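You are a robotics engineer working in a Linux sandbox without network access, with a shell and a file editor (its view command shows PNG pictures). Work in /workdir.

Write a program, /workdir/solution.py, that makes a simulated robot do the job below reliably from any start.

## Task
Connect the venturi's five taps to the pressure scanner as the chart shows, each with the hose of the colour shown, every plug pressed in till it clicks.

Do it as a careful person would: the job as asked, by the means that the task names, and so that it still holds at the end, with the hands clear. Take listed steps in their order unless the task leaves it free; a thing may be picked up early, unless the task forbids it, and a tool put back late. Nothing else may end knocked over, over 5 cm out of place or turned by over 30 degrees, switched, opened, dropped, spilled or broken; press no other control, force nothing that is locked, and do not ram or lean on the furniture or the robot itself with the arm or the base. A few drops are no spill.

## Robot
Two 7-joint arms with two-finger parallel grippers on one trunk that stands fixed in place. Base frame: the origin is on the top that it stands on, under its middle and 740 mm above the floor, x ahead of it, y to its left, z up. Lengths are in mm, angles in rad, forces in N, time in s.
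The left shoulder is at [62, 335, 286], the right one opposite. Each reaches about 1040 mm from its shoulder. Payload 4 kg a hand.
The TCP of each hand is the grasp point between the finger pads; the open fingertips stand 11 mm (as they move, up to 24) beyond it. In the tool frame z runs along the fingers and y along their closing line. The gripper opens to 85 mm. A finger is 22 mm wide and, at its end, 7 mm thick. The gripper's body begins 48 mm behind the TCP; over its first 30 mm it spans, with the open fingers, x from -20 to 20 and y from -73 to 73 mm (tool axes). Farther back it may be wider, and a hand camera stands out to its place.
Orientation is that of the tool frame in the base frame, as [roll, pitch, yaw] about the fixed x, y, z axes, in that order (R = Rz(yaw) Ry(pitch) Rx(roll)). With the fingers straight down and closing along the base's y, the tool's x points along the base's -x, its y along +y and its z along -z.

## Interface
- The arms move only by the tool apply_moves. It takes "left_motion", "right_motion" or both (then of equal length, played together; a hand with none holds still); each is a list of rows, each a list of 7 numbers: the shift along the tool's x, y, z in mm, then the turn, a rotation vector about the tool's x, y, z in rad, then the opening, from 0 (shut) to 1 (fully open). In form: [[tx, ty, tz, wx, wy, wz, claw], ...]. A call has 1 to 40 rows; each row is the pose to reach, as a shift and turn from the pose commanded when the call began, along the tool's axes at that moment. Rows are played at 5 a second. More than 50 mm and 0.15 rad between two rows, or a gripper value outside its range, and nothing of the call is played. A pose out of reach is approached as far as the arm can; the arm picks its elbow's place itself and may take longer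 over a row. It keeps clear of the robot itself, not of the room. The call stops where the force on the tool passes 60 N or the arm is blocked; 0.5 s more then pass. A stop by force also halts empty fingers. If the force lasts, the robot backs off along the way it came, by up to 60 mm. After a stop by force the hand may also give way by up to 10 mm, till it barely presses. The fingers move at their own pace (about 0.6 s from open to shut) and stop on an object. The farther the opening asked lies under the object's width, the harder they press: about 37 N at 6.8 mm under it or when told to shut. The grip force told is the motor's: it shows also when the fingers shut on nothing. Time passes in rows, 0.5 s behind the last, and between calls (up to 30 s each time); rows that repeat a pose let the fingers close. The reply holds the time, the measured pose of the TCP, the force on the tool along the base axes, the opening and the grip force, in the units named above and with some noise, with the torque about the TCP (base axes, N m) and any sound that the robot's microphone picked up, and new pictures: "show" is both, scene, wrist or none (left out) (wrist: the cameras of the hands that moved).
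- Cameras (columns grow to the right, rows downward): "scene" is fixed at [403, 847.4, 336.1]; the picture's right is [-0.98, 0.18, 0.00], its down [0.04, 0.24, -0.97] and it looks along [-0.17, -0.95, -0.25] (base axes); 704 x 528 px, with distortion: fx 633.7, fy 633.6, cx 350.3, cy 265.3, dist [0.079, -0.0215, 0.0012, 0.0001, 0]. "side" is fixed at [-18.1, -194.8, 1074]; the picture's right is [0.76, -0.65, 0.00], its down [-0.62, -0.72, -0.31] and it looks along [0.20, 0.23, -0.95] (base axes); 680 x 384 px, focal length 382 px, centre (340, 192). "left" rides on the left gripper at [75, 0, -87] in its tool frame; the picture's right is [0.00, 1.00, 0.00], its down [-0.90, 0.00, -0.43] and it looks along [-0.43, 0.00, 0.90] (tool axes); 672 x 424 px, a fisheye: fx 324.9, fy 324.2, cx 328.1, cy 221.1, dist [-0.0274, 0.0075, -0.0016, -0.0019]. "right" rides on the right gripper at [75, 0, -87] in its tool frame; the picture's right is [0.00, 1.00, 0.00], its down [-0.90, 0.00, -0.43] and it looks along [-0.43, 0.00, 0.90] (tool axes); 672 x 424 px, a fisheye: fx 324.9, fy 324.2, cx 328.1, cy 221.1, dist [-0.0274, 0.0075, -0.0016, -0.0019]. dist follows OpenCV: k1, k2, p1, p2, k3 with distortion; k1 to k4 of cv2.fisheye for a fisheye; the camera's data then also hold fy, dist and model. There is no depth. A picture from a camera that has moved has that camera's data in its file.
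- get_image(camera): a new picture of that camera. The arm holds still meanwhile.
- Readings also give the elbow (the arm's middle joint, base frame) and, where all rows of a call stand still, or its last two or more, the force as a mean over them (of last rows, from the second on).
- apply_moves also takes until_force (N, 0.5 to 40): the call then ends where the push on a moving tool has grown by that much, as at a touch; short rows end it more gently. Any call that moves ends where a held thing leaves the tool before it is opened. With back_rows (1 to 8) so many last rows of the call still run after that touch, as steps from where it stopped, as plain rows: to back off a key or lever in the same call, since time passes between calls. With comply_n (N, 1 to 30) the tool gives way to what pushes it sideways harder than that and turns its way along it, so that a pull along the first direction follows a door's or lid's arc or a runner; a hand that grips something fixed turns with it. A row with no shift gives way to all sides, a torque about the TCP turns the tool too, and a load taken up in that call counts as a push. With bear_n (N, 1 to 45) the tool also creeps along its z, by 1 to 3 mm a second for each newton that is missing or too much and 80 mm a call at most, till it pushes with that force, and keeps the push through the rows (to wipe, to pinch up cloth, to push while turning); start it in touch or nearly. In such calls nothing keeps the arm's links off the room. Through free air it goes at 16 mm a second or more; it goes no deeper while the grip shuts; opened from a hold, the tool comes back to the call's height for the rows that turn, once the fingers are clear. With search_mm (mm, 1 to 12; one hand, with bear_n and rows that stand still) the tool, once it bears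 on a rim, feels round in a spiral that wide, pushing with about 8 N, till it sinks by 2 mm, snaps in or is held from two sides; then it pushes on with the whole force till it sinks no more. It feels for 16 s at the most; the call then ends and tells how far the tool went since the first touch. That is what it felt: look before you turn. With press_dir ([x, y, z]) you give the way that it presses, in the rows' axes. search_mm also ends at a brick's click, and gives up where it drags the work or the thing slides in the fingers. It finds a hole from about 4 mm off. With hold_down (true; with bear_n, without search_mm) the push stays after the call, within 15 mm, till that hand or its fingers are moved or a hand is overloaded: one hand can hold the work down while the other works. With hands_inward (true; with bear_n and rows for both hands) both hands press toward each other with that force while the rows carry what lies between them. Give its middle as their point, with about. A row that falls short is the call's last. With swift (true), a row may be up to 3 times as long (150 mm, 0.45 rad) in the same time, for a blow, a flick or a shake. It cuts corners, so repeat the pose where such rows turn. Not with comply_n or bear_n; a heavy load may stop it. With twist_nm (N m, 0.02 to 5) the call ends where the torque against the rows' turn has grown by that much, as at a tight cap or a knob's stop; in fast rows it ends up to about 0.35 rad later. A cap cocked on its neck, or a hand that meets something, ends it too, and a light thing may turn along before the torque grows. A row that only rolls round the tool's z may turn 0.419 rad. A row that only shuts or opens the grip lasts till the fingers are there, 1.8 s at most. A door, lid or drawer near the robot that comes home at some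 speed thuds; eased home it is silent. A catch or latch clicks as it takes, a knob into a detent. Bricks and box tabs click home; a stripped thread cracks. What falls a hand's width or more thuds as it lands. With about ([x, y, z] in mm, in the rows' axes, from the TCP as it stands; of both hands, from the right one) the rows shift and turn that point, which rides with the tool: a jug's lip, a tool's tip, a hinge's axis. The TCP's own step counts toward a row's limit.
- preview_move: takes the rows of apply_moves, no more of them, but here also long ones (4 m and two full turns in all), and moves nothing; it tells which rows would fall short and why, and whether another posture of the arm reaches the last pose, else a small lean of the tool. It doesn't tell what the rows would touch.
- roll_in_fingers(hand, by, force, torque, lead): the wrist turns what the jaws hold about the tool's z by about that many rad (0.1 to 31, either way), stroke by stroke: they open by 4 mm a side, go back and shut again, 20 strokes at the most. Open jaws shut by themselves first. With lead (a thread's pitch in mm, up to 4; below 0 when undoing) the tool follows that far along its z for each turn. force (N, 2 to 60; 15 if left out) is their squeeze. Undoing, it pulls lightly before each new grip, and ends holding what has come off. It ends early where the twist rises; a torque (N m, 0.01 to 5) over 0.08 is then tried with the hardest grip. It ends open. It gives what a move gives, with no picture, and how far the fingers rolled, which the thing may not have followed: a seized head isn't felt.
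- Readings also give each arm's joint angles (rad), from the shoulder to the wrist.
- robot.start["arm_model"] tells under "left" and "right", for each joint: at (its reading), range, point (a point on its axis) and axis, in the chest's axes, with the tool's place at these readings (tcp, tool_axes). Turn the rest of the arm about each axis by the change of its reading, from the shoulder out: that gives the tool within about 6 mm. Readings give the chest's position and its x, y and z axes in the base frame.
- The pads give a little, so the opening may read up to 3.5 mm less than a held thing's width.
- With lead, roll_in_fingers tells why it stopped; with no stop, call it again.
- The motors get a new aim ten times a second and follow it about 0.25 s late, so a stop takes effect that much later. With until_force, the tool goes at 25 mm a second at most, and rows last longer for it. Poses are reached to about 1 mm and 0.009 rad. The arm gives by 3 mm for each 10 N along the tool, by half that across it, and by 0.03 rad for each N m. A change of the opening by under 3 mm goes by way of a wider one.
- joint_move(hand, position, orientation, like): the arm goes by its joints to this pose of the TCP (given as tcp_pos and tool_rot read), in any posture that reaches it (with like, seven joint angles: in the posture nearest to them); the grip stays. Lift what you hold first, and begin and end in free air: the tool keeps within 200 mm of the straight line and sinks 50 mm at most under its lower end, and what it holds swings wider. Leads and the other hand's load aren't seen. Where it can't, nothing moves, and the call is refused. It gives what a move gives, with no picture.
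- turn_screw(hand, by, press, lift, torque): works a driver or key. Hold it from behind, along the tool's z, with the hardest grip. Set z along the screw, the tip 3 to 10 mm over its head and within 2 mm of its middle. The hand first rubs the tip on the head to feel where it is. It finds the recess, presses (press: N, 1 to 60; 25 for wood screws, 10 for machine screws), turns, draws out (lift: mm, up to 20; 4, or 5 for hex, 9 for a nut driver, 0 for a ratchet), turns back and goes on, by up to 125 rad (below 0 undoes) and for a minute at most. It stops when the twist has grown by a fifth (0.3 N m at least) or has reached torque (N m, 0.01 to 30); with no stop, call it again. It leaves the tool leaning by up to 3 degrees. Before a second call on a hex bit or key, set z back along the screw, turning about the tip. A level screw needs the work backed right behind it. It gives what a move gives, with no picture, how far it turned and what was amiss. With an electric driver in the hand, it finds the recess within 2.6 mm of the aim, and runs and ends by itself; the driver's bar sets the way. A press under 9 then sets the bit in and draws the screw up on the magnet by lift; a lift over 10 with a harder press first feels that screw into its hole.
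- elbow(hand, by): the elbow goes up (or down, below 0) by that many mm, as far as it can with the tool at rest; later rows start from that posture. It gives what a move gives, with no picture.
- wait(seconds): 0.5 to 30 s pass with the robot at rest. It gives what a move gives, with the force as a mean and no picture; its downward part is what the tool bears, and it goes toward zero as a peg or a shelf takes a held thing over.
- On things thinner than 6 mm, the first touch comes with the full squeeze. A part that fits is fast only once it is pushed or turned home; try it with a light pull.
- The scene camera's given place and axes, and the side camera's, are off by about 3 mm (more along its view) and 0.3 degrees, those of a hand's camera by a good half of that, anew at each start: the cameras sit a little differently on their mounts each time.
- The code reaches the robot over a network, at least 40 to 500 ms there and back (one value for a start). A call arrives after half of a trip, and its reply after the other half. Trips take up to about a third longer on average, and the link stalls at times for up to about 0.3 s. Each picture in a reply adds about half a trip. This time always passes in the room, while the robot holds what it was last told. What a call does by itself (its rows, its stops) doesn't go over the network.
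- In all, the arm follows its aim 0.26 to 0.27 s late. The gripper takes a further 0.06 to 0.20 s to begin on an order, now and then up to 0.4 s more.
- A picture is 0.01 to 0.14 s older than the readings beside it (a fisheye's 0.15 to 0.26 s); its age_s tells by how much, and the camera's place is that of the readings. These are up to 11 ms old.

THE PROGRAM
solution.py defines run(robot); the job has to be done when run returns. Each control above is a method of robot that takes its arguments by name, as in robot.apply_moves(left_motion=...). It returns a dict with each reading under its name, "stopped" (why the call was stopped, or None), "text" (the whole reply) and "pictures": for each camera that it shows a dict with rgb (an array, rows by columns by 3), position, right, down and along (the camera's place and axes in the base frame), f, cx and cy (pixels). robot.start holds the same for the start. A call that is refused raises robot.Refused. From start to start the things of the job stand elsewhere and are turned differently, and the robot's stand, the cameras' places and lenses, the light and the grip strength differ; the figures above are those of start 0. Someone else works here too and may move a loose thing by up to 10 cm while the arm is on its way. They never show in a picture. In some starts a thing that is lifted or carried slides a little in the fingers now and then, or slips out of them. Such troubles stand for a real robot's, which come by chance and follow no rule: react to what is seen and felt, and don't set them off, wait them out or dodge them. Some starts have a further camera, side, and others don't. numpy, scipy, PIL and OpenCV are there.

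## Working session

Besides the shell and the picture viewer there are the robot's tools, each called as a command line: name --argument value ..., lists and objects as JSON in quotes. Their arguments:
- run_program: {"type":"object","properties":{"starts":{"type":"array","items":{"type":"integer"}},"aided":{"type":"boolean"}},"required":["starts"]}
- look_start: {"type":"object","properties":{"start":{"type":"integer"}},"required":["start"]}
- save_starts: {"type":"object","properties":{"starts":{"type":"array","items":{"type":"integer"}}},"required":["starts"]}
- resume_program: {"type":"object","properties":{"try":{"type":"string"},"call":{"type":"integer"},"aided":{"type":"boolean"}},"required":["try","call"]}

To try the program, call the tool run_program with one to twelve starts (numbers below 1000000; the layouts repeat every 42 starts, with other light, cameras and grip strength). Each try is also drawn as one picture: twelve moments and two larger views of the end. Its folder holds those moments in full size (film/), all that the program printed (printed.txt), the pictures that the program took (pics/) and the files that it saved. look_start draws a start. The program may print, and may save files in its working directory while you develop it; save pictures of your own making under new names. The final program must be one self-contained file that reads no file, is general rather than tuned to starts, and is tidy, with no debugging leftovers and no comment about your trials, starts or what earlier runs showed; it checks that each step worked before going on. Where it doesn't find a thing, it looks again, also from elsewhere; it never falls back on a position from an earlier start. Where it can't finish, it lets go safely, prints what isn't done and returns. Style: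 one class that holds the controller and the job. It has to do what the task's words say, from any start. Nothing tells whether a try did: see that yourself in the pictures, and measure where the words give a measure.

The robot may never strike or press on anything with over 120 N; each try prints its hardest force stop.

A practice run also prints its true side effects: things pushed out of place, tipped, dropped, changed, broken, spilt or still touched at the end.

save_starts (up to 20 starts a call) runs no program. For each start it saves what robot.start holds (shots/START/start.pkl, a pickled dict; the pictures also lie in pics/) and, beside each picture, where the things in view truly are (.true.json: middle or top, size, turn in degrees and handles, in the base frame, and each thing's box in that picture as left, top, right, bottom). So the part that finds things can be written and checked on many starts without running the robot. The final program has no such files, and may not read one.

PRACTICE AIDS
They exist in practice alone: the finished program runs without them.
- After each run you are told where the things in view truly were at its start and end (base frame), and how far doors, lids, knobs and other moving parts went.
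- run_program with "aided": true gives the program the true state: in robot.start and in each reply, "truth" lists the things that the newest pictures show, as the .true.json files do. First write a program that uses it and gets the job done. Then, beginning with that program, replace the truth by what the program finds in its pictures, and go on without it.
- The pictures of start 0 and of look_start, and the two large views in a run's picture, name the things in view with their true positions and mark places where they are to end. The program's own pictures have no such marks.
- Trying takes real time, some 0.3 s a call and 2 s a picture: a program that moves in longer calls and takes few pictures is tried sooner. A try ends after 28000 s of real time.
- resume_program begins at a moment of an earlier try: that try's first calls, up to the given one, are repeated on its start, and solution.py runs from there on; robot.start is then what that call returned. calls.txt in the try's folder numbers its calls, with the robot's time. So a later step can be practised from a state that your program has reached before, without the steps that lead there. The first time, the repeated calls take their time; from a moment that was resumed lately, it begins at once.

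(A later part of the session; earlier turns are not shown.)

```bash
cd /workdir && cat src/o_job.py
```

```text
    # ------------------------------------------------ getting to know the bench

    def raise_hands(self):
        for back in (np.inf, 420):
            self.glide({h: (np.array([min(p[0], back), p[1], 400]), r) for h, (p, r) in self.aim.items()})

    def survey_chart(self):
        """Reads the chart and notes where it stands; gives {colour: (tap, port)}."""
        self.park("right")
        for x, y, z in ((320, 170, 470), (340, 260, 490), (300, 90, 470), (260, 190, 520), (400, 190, 520)):
            chart = read_chart(self.view_from("left", np.array([x, y, z]), [x + 210, y, 110], 0))
            if chart:
                self.boxes[0] = chart_box(*chart[:2])
                return chart[2]
        raise RuntimeError("the chart could not be read")

    def survey_rig(self):
        """Finds the taps and the ports, and checks the hand cameras' mounts and colours against them."""
        views, rows = [], None
        for eye in ((290, 190, 430), (220, 90, 400), (330, 280, 400)):
            if rows is None:
                views.append(self.view_from("left", np.array(eye), [290, 170, 0]))
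                rows = find_rows(views)
        if rows is None:
            raise RuntimeError("the venturi and the scanner were not found")
        middle = rows[:, :3].mean(0)
        for eyes in (((0, 130, 0), (-30, -110, 180)), ((-120, 20, 0), (40, -40, 90)), ((-90, 120, 0), (-90, -120, 0))):
            for hand, side in zip(HANDS, (1, -1)):
                self.park(OTHER[hand])
                views += [self.view_from(hand, middle + [x, side * y, 250], middle, top) for x, y, top in eyes]
            rows, errors, agreed = adjust_rows(views, rows)
            if np.sort(agreed.reshape(2, 5))[:, 1].min() >= 3:
                break
        else:
            raise RuntimeError("the sockets could not be measured")
        self.mount_error = errors
        taps, ports = (row_points(*row) for row in rows)
        self.white = {h: scanner_white([v for v in views if v.hand == h], ports) for h in HANDS}
        axes = frame(UP, ports[2] - taps[2])
        self.boxes[1:] = [(taps[2] - 25 * UP, axes, np.array([25.0, 180.0, 28.0])),
                          (ports[2] - 25 * UP, axes, np.array([42.0, 150.0, 25.0]))]
        self.rig_box = middle * [1, 1, 0], axes, np.array([110.0, 190.0, 50.0])
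        return taps, ports

    def survey(self):
        self.raise_hands()
        chart = self.survey_chart()
        taps, ports = self.survey_rig()
        self.sockets = {c: (taps[tap], ports[port]) for c, (tap, port) in chart.items()}

    def plugged_sockets(self):
        """Looks at the rig from three sides; gives for each hose the sockets in which its plugs stand."""
        middle = self.rig_box[0] + SOCKET_HEIGHT * UP
        self.park("right")
        views = [self.view_from("left", middle + eye, middle)
                 for eye in ([0, -190, 300], [-120, 0, 320], [0, 190, 300])]
        return {colour: [s for s in ends if np.mean([vacancy(v, colour, s) for v in views]) < 0.02]
                for colour, ends in self.sockets.items()}

    # ------------------------------------------------ picking a hose up

    def holds(self, hand):
        """Whether the hand still has the hose between its fingers."""
        least, most = (2.5, 9.0) if self.held[hand] and by_tube(self.held[hand]) else (13.0, 18.5)
        if not least < self.width(hand) < most:
            self.held[hand] = None
        return self.held[hand] is not None

    def find_hose(self, colour):
        """Looks for the hose till a good place is found to take it by; gives the plan for that."""
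        if self.latched > 2 * len(self.done):
            plan = self.plan_pick(map(seated_plug, self.plugged_sockets()[colour]))
            if plan:
                return plan
        plans, seen = [], []
        for hand, x, y in LOOKOUTS:
            self.park(OTHER[hand])
            view = self.view_from(hand, np.array([x, y, 440]), [x, y, 0])
            plugs = lying_plugs(view, colour)
            holds = [hold for plug in plugs for hold in handholds(view, colour, plug)]
            for hold in holds:
                hold.cost += 4 * sum(length(hold.centre - p) < 20 for p in self.misses)
            plans += filter(None, [self.plan_pick(holds)])
            seen += [plug.centre for plug in plugs if plug.score > 0.6]
            both_ends = any(length(a - b) > 40 for a, b in itertools.combinations(seen, 2))
            if any(p.costs.min() < 5 * len(plans) + 10 * both_ends for p in plans):
                break
        if not plans:
            raise RuntimeError("the hose was not found where a hand can take it")
        return min(plans, key=lambda p: p.costs.min())

    def grasp(self, colour, plan):
        """Shuts the planned hand on a hose that lies on the bench, or on a plug that stands in its socket."""
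        hand, hold = plan.hand, plan.hold
        self.park(OTHER[hand])
        self.travel(hand, plan.above, plan.costs)
        for height in (60, 25):
            if is_lying(hold):
                view = self.look(hand)
                plug = plug_near(view, colour, hold.plug)
                holds = handholds(view, colour, plug) if plug else []
                if len(holds) <= hold.index or holds[hold.index].cost > plan.hold.cost + 11:
                    raise RuntimeError("the hose no longer lies free where it was seen")
                hold = holds[hold.index]
            self.claw[hand] = hold.opening / 85 if height == 25 else 1.0
            place, axes = holding_pose(hold.centre, hold.axis, plan.lean, plan.grip)
            if not self.glide({hand: (place + height * UP, axes)}):
                raise RuntimeError("the hand did not get to the hose")
        self.glide({hand: (place, axes)}, step=4.0, until_force=8)
        if length(self.pose(hand)[0] - place) < 4:
            self.grip(hand, 0)
            grip = into_tool(hold, self.pose(hand))
            if hold.index:
                grip.centre += length(hold.plug.centre - hold.centre) * grip.axis
            self.held[hand] = grip if hold.index else held_plug(self.look(hand), colour, grip)
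        if not self.holds(hand):
            self.grip(hand, hold.opening)
            self.shift(hand, 60 * UP, step=12.0)
            raise RuntimeError("the fingers missed the hose")

    def pick(self, colour):
        """Takes the hose at one end and lifts it clear of the bench."""
        plan = self.find_hose(colour)
        self.misses.append(plan.hold.centre)
        self.grasp(colour, plan)
        self.misses.pop()
        if not self.shift(plan.hand, 280 * UP, step=15.0):
            raise RuntimeError("the hose did not come up with the hand")

    def set_down(self, hand):
        """Lays the hose that hangs from a hand on the free part of the bench."""
        places, down = np.tile([380.0, -180.0, 330.0], (12, 1)), np.array([-60, 0, -290])
        q, pose = postures(self.arms[hand], places, frame(-UP, heading(np.arange(-90, 90, 15.0))), (0,))
        cost = self.rehearse(hand, q, (places[pose] + down, forward(self.arms[hand], q)[1]), 3)[1]
        self.park(OTHER[hand])
        self.travel(hand, q[np.isfinite(cost)], cost[np.isfinite(cost)], floor=HANGING_FLOOR)
        self.shift(hand, down, step=12.0, until_force=6)
        self.held[hand] = None
        self.grip(hand, 40)
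        self.withdraw()

    # ------------------------------------------------ taking the other end

    def measure_grip(self, colour, hand):
        if not self.holds(hand):
            raise RuntimeError(f"the hose slipped out of the {hand} hand")
        if not by_tube(self.held[hand]):
            self.held[hand] = held_plug(self.look(hand), colour, self.held[hand]) or self.held[hand]

    def let_go(self, hand):
        """Opens one of two hands that hold a hose, so that it hangs from the other."""
        keeper = OTHER[hand]
        (place, axes), (kept, kept_axes) = self.aim[hand], self.aim[keeper]
        away = unit((place - kept) * [1, 1, 0])
        if kept[2] < 300:
            self.glide({keeper: (np.r_[kept[:2], 300], kept_axes), hand: (np.r_[(place + 30 * away)[:2], 330], axes)})
        self.held[hand] = None
        self.grip(hand, 85)
        self.shift(hand, 50 * away - 50 * axes[:, 2])

    def watch_hanging(self, colour, taker, guess, reach):
        """The hanging plug at rest, else the middle of its swing. From afar, it also looks from beside and above."""
        holder, side = OTHER[taker], self.aim[taker][1][:, 1]
        steps = [50 * side, -100 * side, 50 * side + 45 * UP] if reach > 50 else []
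        swing = []
        for _ in range(9):
            if not self.holds(holder):
                raise RuntimeError(f"the hose slipped out of the {holder} hand")
            plug = hanging_plug(self.look(taker), colour, guess, reach)
            if plug and length(plug.centre - guess.centre) < min(0.15 * reach, 16):
                return plug
            if plug:
                guess = plug
                swing.append([plug.centre, plug.axis])
                self.call("wait", seconds=0.5)
            elif steps:
                self.shift(taker, steps.pop(0))
            else:
                raise RuntimeError("the hanging plug was not found")
        centre, axis = np.mean(swing, 0)
        return Record(centre=centre, axis=unit(axis))

    def meet(self, colour, holder, meeting):
        """Brings the free hand in front of the plug that hangs from the other; gives that plug."""
        taker, self.meeting = OTHER[holder], meeting
        if self.setbacks or self.clearance(holder, meeting.start[holder], 20.0, self.body(taker)) < 100:
            self.park(taker)
        self.travel(holder, meeting.start[holder], floor=HANGING_FLOOR)
        self.travel(taker, meeting.start[taker])
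        return self.watch_hanging(colour, taker, Record(centre=meeting.spot, axis=-UP), 150)

    def take_other_end(self, colour, holder):
        """The free hand takes the plug that hangs from the other."""
        taker = OTHER[holder]
        self.measure_grip(colour, holder)
        meeting = self.plan_meeting(colour, holder, self.held[holder], likely_hanging(self.held[holder]))
        if not meeting:
            raise RuntimeError("no way to bring both hands to the sockets")
        plug = self.meet(colour, holder, meeting)
        if tilt_cost(plug.axis, meeting.yaw) > 5 or length(plug.centre - meeting.spot) > 110:
            better = self.plan_meeting(colour, holder, self.held[holder], into_tool(plug, self.pose(holder)))
            plug = self.meet(colour, holder, better) if better else plug
        self.shift(holder, self.meeting.spot - plug.centre, step=8.0)
        plug.centre = self.meeting.spot
        for distance, reach in ((45, 40), (0, 25), (0, 15)):
            plug = self.watch_hanging(colour, taker, plug, reach)
            grip, pose = catching_pose(plug, self.meeting.yaw)
            if not self.glide({taker: standoff(pose, distance)}, step=15.0):
                raise RuntimeError("the hand did not get to the hanging plug")
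        self.grip(taker, 0)
        self.held[taker] = held_plug(self.look(taker), colour, grip)
        if not self.holds(taker):
            self.grip(taker, 85)
            self.glide({taker: standoff(self.aim[taker], 90)})
            raise RuntimeError("the fingers missed the hanging plug")
        self.measure_grip(colour, holder)

    # ------------------------------------------------ plugging in

    def over_socket(self, hand, height):
        """The pose that holds the hand's plug this far above its seat."""
        centre = self.meeting.socket[hand] + (BODY_HALF + height) * UP
        return holding_pose(centre, -UP, heading(self.meeting.lean[hand]), self.held[hand])

    def height_of(self, hand):
        """How far the hand's plug is above its seat."""
        if not self.holds(hand):
            raise RuntimeError(f"the hose slipped out of the {hand} hand")
        return out_of_tool(self.held[hand], self.pose(hand)).centre[2] - BODY_HALF - self.meeting.socket[hand][2]

    def push_home(self, hand):
        """Pushes on a plug that stands in its socket, and harder if it doesn't click."""
        before = self.latched
        for force in (15, 26):
            if self.latched <= before:
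                self.shift(hand, -15 * UP, step=0.8, until_force=force)

    def press_in(self, colour, hand):
        """Presses the hand's plug into its socket, down to its seat; tells whether it clicked."""
        for offset, rim in ((0.0, 8.5), (-1.5, 5.0), (1.5, 5.0)):
            if offset:
                self.glide({hand: self.over_socket(hand, 25)}, step=8.0)
            self.measure_grip(colour, hand)
            if not grip_is_good(self.held[hand]):
                break
            place, axes = self.over_socket(hand, 16)
            before = self.latched
            if not self.glide({hand: (place + offset * heading(self.meeting.lean[hand]), axes)}, step=5.0):
                break
            self.shift(hand, -22 * UP, step=1.2, until_force=6)
            if self.latched <= before and self.height_of(hand) > rim:
                self.play({hand: [self.aim[hand]] * 10}, bear_n=16, search_mm=4, press_dir=(-UP @ axes).tolist())
            if self.latched <= before and self.height_of(hand) <= 8.5:
                self.push_home(hand)
            if self.latched > before and self.height_of(hand) > 1:
                self.shift(hand, -10 * UP, step=0.8, until_force=18)
            if self.latched > before:
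                return True
        return False

    def leave_plug(self, colour, hand):
        """Opens a hand on its seated plug and draws it back. If the hose has caught on a knuckle, rolls it off."""
        self.held[hand] = None
        self.grip(hand, 30)
        place, axes = self.aim[hand]
        side = np.sign((np.mean(self.sockets[colour], 0) - place) @ axes[:, 1])
        places = place + 60 * UP - np.outer([45, 25, 10], unit(axes[:, 2] * [1, 1, 0]))
        for roll in (0.0, 0.5, 0.8, 1.1):
            rolled = axes @ turn(-side * roll * UP)
            cost = self.rehearse(hand, self.joints(hand).repeat(3, 0), (places, rolled), 2)[1]
            if roll and np.isinf(cost).all():
                return
            if roll:
                self.claw[hand] = 45 / 85
                self.glide({hand: (place + 12 * UP, rolled)}, until_force=10)
            goal = places[np.argmin(np.minimum(cost, [30, 20, 10]) + [0, 1, 2])]
            if self.glide({hand: (goal, rolled)}, step=4.0, until_force=5):
                return

    def plug_in(self, colour):
        """Carries both plugs to their sockets and presses them in; an end that is held badly is let go instead."""
        worst = min(self.meeting.socket, key=lambda h: bool(grip_is_good(self.held[h])))
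        plans = grip_is_good(self.held[worst]) and [p for d in DETOURS for p in self.plan_carries(self.meeting, d)]
        if not plans:
            self.let_go(worst)
            return
        plan = min(plans, key=lambda p: p.cost)
        self.meeting.lean, way_back = plan.lean, []
        way = [{h: (place + plan.detour, axes) for h, (place, axes) in self.aim.items()}] if any(plan.detour) else []
        way += [{h: self.over_socket(h, z) for h in HANDS} for z in (CARRY_HEIGHT - BODY_HALF - SOCKET_HEIGHT, 30)]
        for poses in way:
            way_back.insert(0, dict(self.aim))
            if not self.glide(poses, step=18.0):
                raise RuntimeError("the hands were stopped on their way to the sockets")
            if not all(map(self.holds, HANDS)):
                raise RuntimeError("a plug slipped out on the way to the sockets")
        before, sockets = self.latched, self.meeting.socket
        hands = sorted(HANDS, key=lambda h: snag_cost(plan.lean[h], sockets[h], sockets[OTHER[h]]))
        for hand in hands:
            if not self.press_in(colour, hand):
                if all(self.glide(poses, step=15.0) for poses in way_back) and all(map(self.holds, HANDS)):
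                    self.let_go(hand)
                raise RuntimeError(f"the plug in the {hand} hand did not click")
        for hand in hands:
            if self.latched < before + 2:
                self.push_home(hand)
        self.done.append(colour)
        for hand in hands:
            self.leave_plug(colour, hand)
        self.withdraw()

    def withdraw(self):
        """Raises both hands clear of the hoses, then opens those that are empty."""
        rise = max([0] + [380 - self.aim[h][0][2] for h in HANDS if self.holds(h)])
        goals = {h: (p + UP * (rise if self.held[h] else 250 - p[2]), r) for h, (p, r) in self.aim.items()}
        goals = {h: goal for h, goal in goals.items() if goal[0][2] > self.aim[h][0][2]}
        if goals:
            self.glide(goals, step=20.0)
        shut = [h for h in HANDS if not self.holds(h) and self.claw[h] < 1]
        if shut:
            self.claw.update(dict.fromkeys(shut, 1.0))
            self.play({h: [self.aim[h]] for h in shut})

    # ------------------------------------------------ the whole job

    def attempt(self, step, *arguments):
        """Does a step and tells whether it worked; if not, says why and brings the hands clear."""
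        try:
            step(*arguments)
        except (RuntimeError, ValueError, self.robot.Refused) as trouble:
            print("Setback:", trouble)
            self.setbacks += 1
            self.withdraw()
            return False
        return True

    def advance(self, colour):
        """Does the next step for a hose, going by how many hands hold it."""
        holders = [h for h in HANDS if self.holds(h)]
        if not holders:
            self.pick(colour)
        elif len(holders) == 1:
            self.take_other_end(colour, *holders)
        else:
            self.plug_in(colour)

    def connect(self, colour):
        """Works on one hose till it is connected. After every second setback it is laid down and taken up anew."""
        self.setbacks, self.misses = 0, []
        self.grip_costs = self.rate_grips(colour)
        for _ in range(18):
            if not self.attempt(self.advance, colour) and self.setbacks % 2 == 0:
                self.attempt(self.empty_hands)
            if colour in self.done or self.setbacks > 5:
                break
        if not any(self.attempt(self.empty_hands) for _ in range(3)):
            raise RuntimeError(f"the {colour} hose could not be laid down")

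    def empty_hands(self):
        if all(map(self.holds, HANDS)):
            self.let_go("left")
        for hand in filter(self.holds, HANDS):
            self.set_down(hand)

    def check_plugs(self):
        """Strikes off the hoses with a plug that came out, and presses on the plugs if one has only come loose."""
        plugged = self.plugged_sockets()
        standing = sum(len(plugged[c]) for c in self.done)
        self.done = [c for c in self.done if len(plugged[c]) == 2]
        for colour in self.done[::-1]:
            for socket in self.sockets[colour]:
                plan = self.latched < standing and self.plan_pick([seated_plug(socket)])
                if plan:
                    self.grasp(colour, plan)
                    self.push_home(plan.hand)
                    self.leave_plug(colour, plan.hand)
                    self.withdraw()
        self.latched = max(self.latched, standing)

    def connect_all(self):
        order, failures = self.choose_order(), dict.fromkeys(COLOURS, 0)
        for turns in range(12):
            waiting = [c for c in order if c not in self.done and failures[c] < 3]
            if not waiting:
                return
            if turns:
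                self.attempt(self.survey_chart)
            colour = min(waiting, key=failures.get)
            self.connect(colour)
            failures[colour] += colour not in self.done
            if len(self.done) == len(COLOURS) or self.latched < 2 * len(self.done):
                self.attempt(self.check_plugs)

    def run(self):
        if any(self.attempt(self.survey) for _ in range(3)):
            self.attempt(self.connect_all)
        if self.attempt(self.empty_hands):
            for hand in HANDS:
                self.attempt(self.park, hand)
        undone = [c for c in COLOURS if c not in self.done]
        print("Not connected: " + ", ".join(undone) if undone else "All five hoses are connected.")


def run(robot):
    HoseJob(robot).run()
```

```bash
cd /workdir && cat src/a_head.py src/b_kin.py src/c_cam.py src/d_rig.py
```

```text
"""Connects the venturi's five taps to the pressure scanner as the hose chart shows."""
import itertools
from types import SimpleNamespace as Record

import cv2
import numpy as np
from scipy import ndimage
from scipy.optimize import least_squares, linear_sum_assignment
from scipy.sparse.csgraph import dijkstra
from scipy.spatial.transform import Rotation

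HANDS = ("left", "right")
OTHER = {"left": "right", "right": "left"}
COLOURS = ("red", "yellow", "green", "blue", "white")
UP = np.array([0.0, 0.0, 1.0])


# ---------------------------------------------------------------- geometry

def unit(v):
    v = np.asarray(v, float)
    return v / (np.linalg.norm(v, axis=-1, keepdims=True) + 1e-12)


def length(v):
    return np.linalg.norm(v, axis=-1)


def dot(a, b):
    return np.sum(a * b, axis=-1)


def across(v, axis):
    """The part of v that is square to a unit axis."""
    return v - axis * dot(v, axis)[..., None]


def angle(a, b):
    return np.degrees(np.arccos(np.clip(dot(unit(a), unit(b)), -1, 1)))


def heading(degrees):
    a = np.radians(degrees)
    return np.stack([np.cos(a), np.sin(a), np.zeros_like(a)], -1)


def frame(z, x):
    """Axes (as columns) with this z and an x as near as can be to the given one."""
    z = unit(z)
    x = unit(across(np.asarray(x, float), z))
    z = np.broadcast_to(z, x.shape)
    return np.stack([x, np.cross(z, x), z], -1)


def turn(vector):
    vector = np.asarray(vector, float)
    return Rotation.from_rotvec(vector.reshape(-1, 3)).as_matrix().reshape(vector.shape + (3,))


def turn_vector(axes):
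    return Rotation.from_matrix(axes).as_rotvec()


def apply(axes, v):
    return (axes @ np.asarray(v, float)[..., None])[..., 0]


def inverse(axes):
    return np.swapaxes(axes, -1, -2)


def beads(a, b, radius, count):
    """Spheres (x, y, z, r) in a line."""
    return np.c_[np.linspace(a, b, count), np.full(count, radius)]


def box_distance(points, box):
    centre, axes, half = box
    d = np.abs((points - centre) @ axes) - half
    return length(np.maximum(d, 0)) + np.minimum(d.max(-1), 0)


def sphere_gaps(a, b):
    """For each sphere of a (..., 4), the gap to the nearest of the spheres b (n, 4)."""
    p, q = a[..., :3], b[:, :3]
    square = dot(p, p)[..., None] + dot(q, q) - 2 * p @ q.T
    return (np.sqrt(np.maximum(square, 0)) - b[:, 3]).min(-1) - a[..., 3]


def shortfall(value, wanted):
    """0 where the value is as large as wanted, 1 where it is nil."""
    return np.maximum(1 - np.asarray(value) / wanted, 0) ** 2


def between(a, b, share):
    """The pose part of the way from pose a to pose b."""
    return a[0] + share * (b[0] - a[0]), a[1] @ turn(share * turn_vector(inverse(a[1]) @ b[1]))


def bearing(v):
    return np.degrees(np.arctan2(v[..., 1], v[..., 0]))


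def cheapest_of_each(kinds, costs):
    """The index of the cheapest entry of each kind, the cheapest first."""
    order = np.argsort(costs)
    return order[np.sort(np.unique(kinds[order], return_index=True)[1])]


# ---------------------------------------------------------------- the robot's body

MAST = np.vstack([beads([0, 0, 10], [0, 0, 40], 57, 2), beads([60, 0, 102], [-80, 0, 108], 34, 6),
                  beads([5, 0, 130], [-160, 0, 740], 26, 22), beads([-155, 0, 780], [-120, 0, 900], 35, 3),
                  [[-90, 0, 1020, 120]]])


def arm_from_model(model, chest, chest_axes):
    """The arm's joint axes and tool with all joints at zero, in the base frame."""
    point = np.array(model["point"]) @ chest_axes + chest
    axis = unit(np.array(model["axis"]) @ chest_axes)
    tcp = np.array(model["tcp"]) @ chest_axes + chest
    tool = (np.array(model["tool_axes"]) @ chest_axes).T
    for j, reading in enumerate(model["at"]):
        back = turn(-axis[j] * reading)
        point[j + 1:] = (point[j + 1:] - point[j]) @ back.T + point[j]
        axis[j + 1:] = axis[j + 1:] @ back.T
        tcp, tool = back @ (tcp - point[j]) + point[j], back @ tool
    limits = np.array(model["range"])
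    shoulder = np.r_[point[0, :2], point[1, 2]]
    return Record(point=point, axis=axis, tcp=tcp, tool=frame(tool[:, 2], tool[:, 0]),
                  low=limits[:, 0], high=limits[:, 1], sign=np.sign(axis[:, 1] + axis[:, 2]), shoulder=shoulder,
                  cross=np.cross(np.eye(3), axis[:, None]), links=np.diff([*point[1::2, 2], tcp[2]]),
                  column=np.vstack([beads(shoulder * [1, 1, 0], shoulder, 50, 9), [*shoulder, 62]]))


def forward(arm, q):
    """Tool place, tool axes, joint points and joint axes for postures q (n, 7)."""
    axes = np.broadcast_to(np.eye(3), (len(q), 3, 3))
    place = np.broadcast_to(arm.point[0], (len(q), 3))
    ahead = np.diff(np.vstack([arm.point, arm.tcp]), axis=0)
    points, directions = [], []
    for j, k in enumerate(arm.cross):
        points.append(place)
        directions.append(axes @ arm.axis[j])
        a = q[:, j, None, None]
        axes = axes @ (np.eye(3) + np.sin(a) * k + (1 - np.cos(a)) * (k @ k))
        place = place + axes @ ahead[j]
    return place, axes @ arm.tool, np.stack(points, 1), np.stack(directions, 1)


def follow(arm, q, place, axes, rounds=2):
    """The postures next to q that bring the tool to nearby poses, and by how much (mm) they miss."""
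    for k in range(rounds + 1):
        p, r, points, directions = forward(arm, q)
        twist = np.cross(inverse(r), inverse(np.broadcast_to(axes, r.shape))).sum(1) / 2
        error = np.concatenate([(place - p) / 300, twist], 1)
        if k == rounds:
            return q, 300 * length(error)
        jacobian = np.concatenate([np.cross(directions, p[:, None] - points) / 300, directions], 2)
        step = jacobian @ np.linalg.solve(inverse(jacobian) @ jacobian + 1e-4 * np.eye(6), error[..., None])
        q = q + np.clip(step[..., 0], -0.5, 0.5)


def postures(arm, place, axes, swivels=(-50, -25, 0, 25, 50)):
    """Elbow-up postures for tool poses (n, 3), (n, 3, 3): the postures and the pose that each belongs to."""
    def zyz(r, side):
        return np.stack([np.arctan2(side * r[:, 1, 2], side * r[:, 0, 2]), side * np.arccos(np.clip(r[:, 2, 2], -1, 1)),
                         np.arctan2(side * r[:, 2, 1], -side * r[:, 2, 0])], 1)

    upper, lower, hand = arm.links
    reach = place - hand * axes[:, :, 2] - arm.shoulder
    bend = np.arccos(np.clip((dot(reach, reach) - upper ** 2 - lower ** 2) / (2 * upper * lower), -1, 1))
    owner = np.repeat(np.flatnonzero((bend > 0.3) & (bend < arm.high[3])), len(swivels))
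    if not len(owner):
        return np.zeros((0, 7)), owner
    line, bend = unit(reach[owner]), bend[owner, None]
    elbow = apply(turn(line * np.radians(np.resize(swivels, len(owner)))[:, None]), UP)
    y = np.array([0.0, 1.0, 0.0])
    shoulder = frame(line, -elbow) @ turn(-y * np.arctan2(lower * np.sin(bend), upper + lower * np.cos(bend)))
    wrist = inverse(shoulder @ turn(y * bend)) @ axes[owner] @ arm.tool.T
    q = np.vstack([np.c_[zyz(shoulder, a), bend, zyz(wrist, b)] for a in (1, -1) for b in (1, -1)]) * arm.sign
    owner = np.tile(owner, 4)
    q, miss = follow(arm, q, place[owner], axes[owner])
    good = (miss < 2) & (joint_room(arm, q) > 0.03) & (np.abs(q[:, 2]) < 1.8)
    return q[good], owner[good]


def joint_room(arm, q):
    return np.minimum(q - arm.low, arm.high - q).min(-1)


def finger_reach(width):
    """How far the fingertips stand beyond the TCP at this opening."""
    return 24 - 13 * ((width - 10) / 75) ** 2


def hand_spheres(place, axes, width):
    """Spheres round the gripper, its camera and the wrist; the first twelve are the finger pads."""
    h, tip = width / 2, finger_reach(width)
    fourfold = [(7.5, h + 3.5, tip - 3.5, 4), (7, h + 4, tip - 14, 5), (7, h + 4, tip - 26, 5.5),
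                (11, h + 8, tip - 46, 9), (5, h + 26, tip - 43, 10), (10, h / 2 + 12, -42, 11)]
    twofold = [(0, h / 2 + 44, -38, 14), (0, 57, -62, 15), (0, 46, -80, 15), (0, 18, -68, 21),
               (-50, 10, -85, 14), (-50, 10, -115, 14), (62, 28, -140, 22)]
    single = [(80, 0, -97, 22), (52, 0, -115, 16), (62, 0, -145, 25), (0, 0, -112, 40), (0, 0, -150, 41),
              (0, 0, -190, 42), (0, 0, -230, 43), (0, 0, -270, 47), (0, 0, -310, 56)]
    local = np.array([(x * i, y * j, z, r) for x, y, z, r in fourfold for i in (1, -1) for j in (1, -1)]
                     + [(x, y * j, z, r) for x, y, z, r in twofold for j in (1, -1)] + single, float)
    centres = local[:, :3] @ inverse(axes) + place[..., None, :]
    return np.concatenate([centres, np.broadcast_to(local[:, 3:], centres.shape[:-1] + (1,))], -1)


def arm_spheres(arm, q, width):
    """Spheres round the hand, then eight round the forearm and nine round the upper arm, for postures q."""
    place, axes, points, _ = forward(arm, q)
    shoulder, elbow, wrist = points[:, 1], points[:, 3], points[:, 5]
    centres = np.concatenate([np.linspace(wrist, elbow, 9, axis=1)[:, 1:],
                              np.linspace(elbow, shoulder, 11, axis=1)[:, 1:-1]], 1)
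    radii = np.array([50, 44, 42, 42, 44, 46, 54, 62, 56, 48, 46, 46, 46, 46, 48, 50, 56.0])
    links = np.concatenate([centres, np.broadcast_to(radii[:, None], centres.shape[:-1] + (1,))], -1)
    return np.concatenate([hand_spheres(place, axes, width), links], 1)


# ---------------------------------------------------------------- the hand cameras

CAMERA_PLACE = np.array([75.0, 0.0, -87.0])
CAMERA_AXES = frame([-0.43, 0.0, 0.903], [0.0, 1.0, 0.0])
AIM_AXES = frame([-0.26, 0.0, 0.966], [0.0, 1.0, 0.0])  # through the middle of what the fingers leave free


def project(view, points):
    """Where points show in a fisheye picture."""
    local = (points - view.place) @ view.axes
    off = length(local[..., :2]) + 1e-9
    theta = np.minimum(np.arctan2(off, local[..., 2]), 1.4)
    bent = theta * np.polyval([*view.dist[3::-1], 1], theta ** 2)
    return local[..., :2] * (bent / off)[..., None] * view.focal + view.centre


def sample(image, pixels):
    """The image's values at pixel positions (..., 2); zero outside it."""
    flat = pixels.reshape(-1, 2).astype(np.float32)
    grid = np.pad(flat, ((0, -len(flat) % 1024), (0, 0))).reshape(-1, 1024, 2)
    values = cv2.remap(image, grid, None, cv2.INTER_LINEAR)
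    return values.reshape((-1,) + image.shape[2:])[:len(flat)].reshape(pixels.shape[:-1] + image.shape[2:])


def level_grid(xs, ys, z):
    x, y = np.meshgrid(xs, ys, indexing="ij")
    return np.stack([x, y, np.full(x.shape, z)], -1).astype(float)


def camera_poses(eye, target, ups):
    """Tool poses that put the camera at eye, looking at target, with the picture's top toward each of ups."""
    along = unit(np.subtract(target, eye))
    axes = frame(along, np.cross(along, ups)) @ AIM_AXES.T
    return eye - axes @ CAMERA_PLACE, axes


def remount(view, error):
    """The view with its camera shifted and turned on its mount (along its own axes) from the given pose."""
    place, axes = view.given
    return Record(**{**vars(view), "place": place + axes @ error[:3], "axes": axes @ turn(error[3:])})


def make_view(picture, hand, error, white, tools, other_arm):
    """A picture with its camera and a mask of the pixels that the robot doesn't hide."""
    place, axes, _ = tools[hand]
    given = place + axes @ CAMERA_PLACE, axes @ CAMERA_AXES
    view = remount(Record(hand=hand, rgb=(picture["rgb"] / white).astype(np.float32), given=given, tools=tools,
                          dist=picture["dist"], focal=np.array([picture["f"], picture["fy"]]),
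                          centre=np.array([picture["cx"], picture["cy"]])), error)
    mask = np.zeros(view.rgb.shape[:2], np.uint8)
    for *centre, radius in np.vstack([hand_spheres(*tools[hand])[:32], other_arm]):
        distance = length(centre - view.place)
        if angle(centre - view.place, view.axes[:, 2]) < 75:
            size = view.focal[0] * np.arcsin(min(radius / distance, 1))
            cv2.circle(mask, project(view, np.array(centre)).astype(int).tolist(), int(size + 3), 1, -1)
    rows, columns = np.indices(mask.shape)
    inside = np.hypot(columns - view.centre[0], rows - view.centre[1]) < 1.03 * view.focal[0]
    view.open = ((mask == 0) & inside).astype(np.float32)
    return view


# ---------------------------------------------------------------- the sockets and the chart

SOCKET_PITCH, SOCKET_ROWS, SOCKET_HEIGHT = 55.0, 120.0, 50.0
CHART_SLOPE, CHART_PITCH, CHART_ROWS = np.radians(62), 67.2, (101.0, 215.0)
HUES = {"red": (0.80, 0.17, 0.16), "yellow": (0.93, 0.76, 0.14), "green": (0.23, 0.56, 0.27),
        "blue": (0.16, 0.32, 0.72), "white": (1.0, 1.0, 1.0)}


def saturation(rgb):
    return (rgb.max(-1) - rgb.min(-1)) / (rgb.max(-1) + 15)


def ring_mean(image, inner, outer, step):
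    r = np.hypot(*np.mgrid[-26:27, -26:27]) * step
    kernel = np.clip((outer - r) / step + 0.5, 0, 1) - np.clip((inner - r) / step + 0.5, 0, 1)
    return cv2.filter2D(image, -1, (kernel / kernel.sum()).astype(np.float32))


def socket_likeness(view, grid, step):
    """How much each point of a level grid looks like a brass ring round a dark bore."""
    pixels = project(view, grid)
    rgb = sample(view.rgb, pixels)
    brass = (rgb[..., :2].min(-1) - rgb[..., 2]).clip(0) / (rgb.max(-1) + 30)
    light = np.log(rgb[..., 0] + 30)
    ring = ring_mean(brass, 4.5, 7, step) - ring_mean(brass, 9, 12, step)
    bore = ring_mean(light, 3.8, 6, step) - ring_mean(light, -1, 3, step)
    seen = ring_mean(sample(view.open, pixels), -1, 11, step) > 0.99
    return np.sqrt(ring.clip(0) * bore.clip(0)) * seen


def row_points(x, y, z, yaw):
    """Five sockets, first to last, in a row that faces away from the heading yaw."""
    return np.array([x, y, z]) + np.outer(np.arange(-2, 3) * SOCKET_PITCH, heading(yaw - 90))


def find_rows(views):
    """The row of taps and the row of ports, each as x, y, z, yaw; None if they are not in view."""
    grid = level_grid(np.arange(40, 560), np.arange(-200, 560), SOCKET_HEIGHT)
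    likeness = cv2.dilate(np.max([socket_likeness(v, grid, 1.0) for v in views], 0).clip(0, 0.2), np.ones((3, 3)))
    best = 0, None, None
    for yaw in np.arange(-45, 45.1, 0.75):
        offsets = np.vstack([row_points(*heading(yaw) * s * SOCKET_ROWS / 2, yaw) for s in (-1, 1)])
        total = sum(np.roll(likeness, -np.round(o[:2]).astype(int), (0, 1)) for o in offsets)
        _, score, _, (column, row) = cv2.minMaxLoc(cv2.GaussianBlur(total, (0, 0), 1.5))
        if score > best[0]:
            best = score, grid[row, column], yaw
    score, middle, yaw = best
    if score < 1.5:
        return None
    view = views[-1]
    beside = [row_points(*middle + heading(yaw) * s * SOCKET_ROWS / 2 + heading(yaw + 90) * 20, yaw) for s in (-1, 1)]
    near, far = (np.median(sample(view.rgb, project(view, p))[:, 0]) for p in beside)
    yaw += 0 if far > near else 180
    return np.array([[*middle + heading(yaw) * s * SOCKET_ROWS / 2, yaw] for s in (-1, 1)])


def socket_pixel(view, socket):
    """Where a socket that is expected at a point shows in the picture; None if it is hidden or in glare."""
    span = np.arange(-40, 41) * 0.5
    likeness = socket_likeness(view, level_grid(socket[0] + span, socket[1] + span, socket[2]), 0.5)[26:55, 26:55]
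    if likeness.max() < 0.12:
        return None
    offset = (np.array(ndimage.center_of_mass((likeness - 0.7 * likeness.max()).clip(0))) - 14) * 0.5
    return project(view, socket + [*offset, 0])


def adjust_rows(views, rows):
    """Fits both rows and the cameras' mounts to the pictures: rows, mount errors, and how often each socket agreed."""
    def sockets(x):
        return np.vstack([row_points(*x[:4]), row_points(*x[4:8])])

    def misses(x):
        moved = [remount(v, x[8:].reshape(2, 6)[HANDS.index(v.hand)]) for v in views]
        return np.array([project(moved[i], sockets(x)[k]) - pixel for i, k, pixel in sightings])

    first = np.r_[rows.ravel(), np.zeros(12)]
    spread = np.r_[[50, 50, 0.6, 10] * 2, [1.5, 1.5, 2.5, 0.003, 0.003, 0.003] * 2]
    sightings = [(i, k, socket_pixel(v, s)) for i, v in enumerate(views) for k, s in enumerate(sockets(first))]
    sightings = [s for s in sightings if s[2] is not None]
    x = least_squares(lambda x: np.r_[misses(x).ravel() / 0.4, (x - first) / spread], first,
                      loss="soft_l1", x_scale=spread).x
    agreed = np.bincount([k for (_, k, _), m in zip(sightings, misses(x)) if length(m) < 1.2], minlength=10)
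    return x[:8].reshape(2, 4), dict(zip(HANDS, x[8:].reshape(2, 6))), agreed


def chart_axes(yaw):
    """The chart's axes as columns: into the board, to its left, up along it."""
    return frame(heading(yaw) * np.cos(CHART_SLOPE) + UP * np.sin(CHART_SLOPE), heading(yaw))


def chart_box(foot, yaw, half_width=212.0):
    axes = chart_axes(yaw)
    return foot + axes @ [50, 0, 150], axes, np.array([51.0, half_width, 153.0])


def chart_dots(yaw, outward=0.0, sideways=0.0):
    """The dots of the taps, then of the ports, from the middle of the chart's lower edge."""
    return np.array([(0, (2 - i) * CHART_PITCH + sideways, row + side * outward)
                     for row, side in zip(CHART_ROWS, (-1, 1)) for i in range(5)]) @ chart_axes(yaw).T


def name_colours(samples):
    """Shares the five colours out among five samples; None unless each is clearly its own."""
    apart = angle(samples[:, None], np.array([HUES[c] for c in COLOURS]))
    names = linear_sum_assignment(apart)[1]
    if (names != apart.argmin(1)).any() or apart.min(1).max() > 16 or samples.max(1).min() < 0.3 * samples.max():
        return None
    return [COLOURS[i] for i in names]


def read_chart(view):
    """The chart's foot, its heading and {colour: (tap, port)}; None if it can't be read in this picture."""
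    ink = cv2.GaussianBlur(saturation(view.rgb).clip(0, 0.6) * view.open, (0, 0), 2)

    def best_of(xs, ys, yaws):
        feet = level_grid(xs, ys, 0).reshape(-1, 1, 3)
        found = []
        for yaw in yaws:
            on, *off = (sample(ink, project(view, feet + chart_dots(yaw, *o))) for o in ((0, 0), (9, 12), (9, -12)))
            score = (on - np.maximum(*off)).sum(1)
            found.append((score.max(), *feet[score.argmax(), 0, :2], yaw))
        return max(found)[1:]

    x, y, yaw = best_of(np.arange(300, 620, 4), np.arange(-60, 460, 5), np.arange(-30, 31, 3.0))
    x, y, yaw = best_of(x + np.arange(-6, 7), y + np.arange(-6, 7), yaw + np.arange(-3, 3.1, 0.5))
    foot = np.array([x, y, 0])
    pixels = project(view, foot + chart_dots(yaw))
    taps, ports = map(name_colours, sample(cv2.GaussianBlur(view.rgb, (0, 0), 1.2), pixels).reshape(2, 5, 3))
    if taps is None or ports is None or sample(view.open, pixels).min() < 1:
        return None
    return foot, yaw, {c: (taps.index(c), ports.index(c)) for c in COLOURS}


def scanner_white(views, ports):
    """A camera's colour cast, from the scanner's white top between the ports."""
    pixels = [project(v, (ports[1:] + ports[:-1]) / 2) for v in views]
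    seen = np.vstack([sample(v.rgb, p)[sample(v.open, p) == 1] for v, p in zip(views, pixels)])
    return np.median(seen / seen.mean(1, keepdims=True), 0)
```

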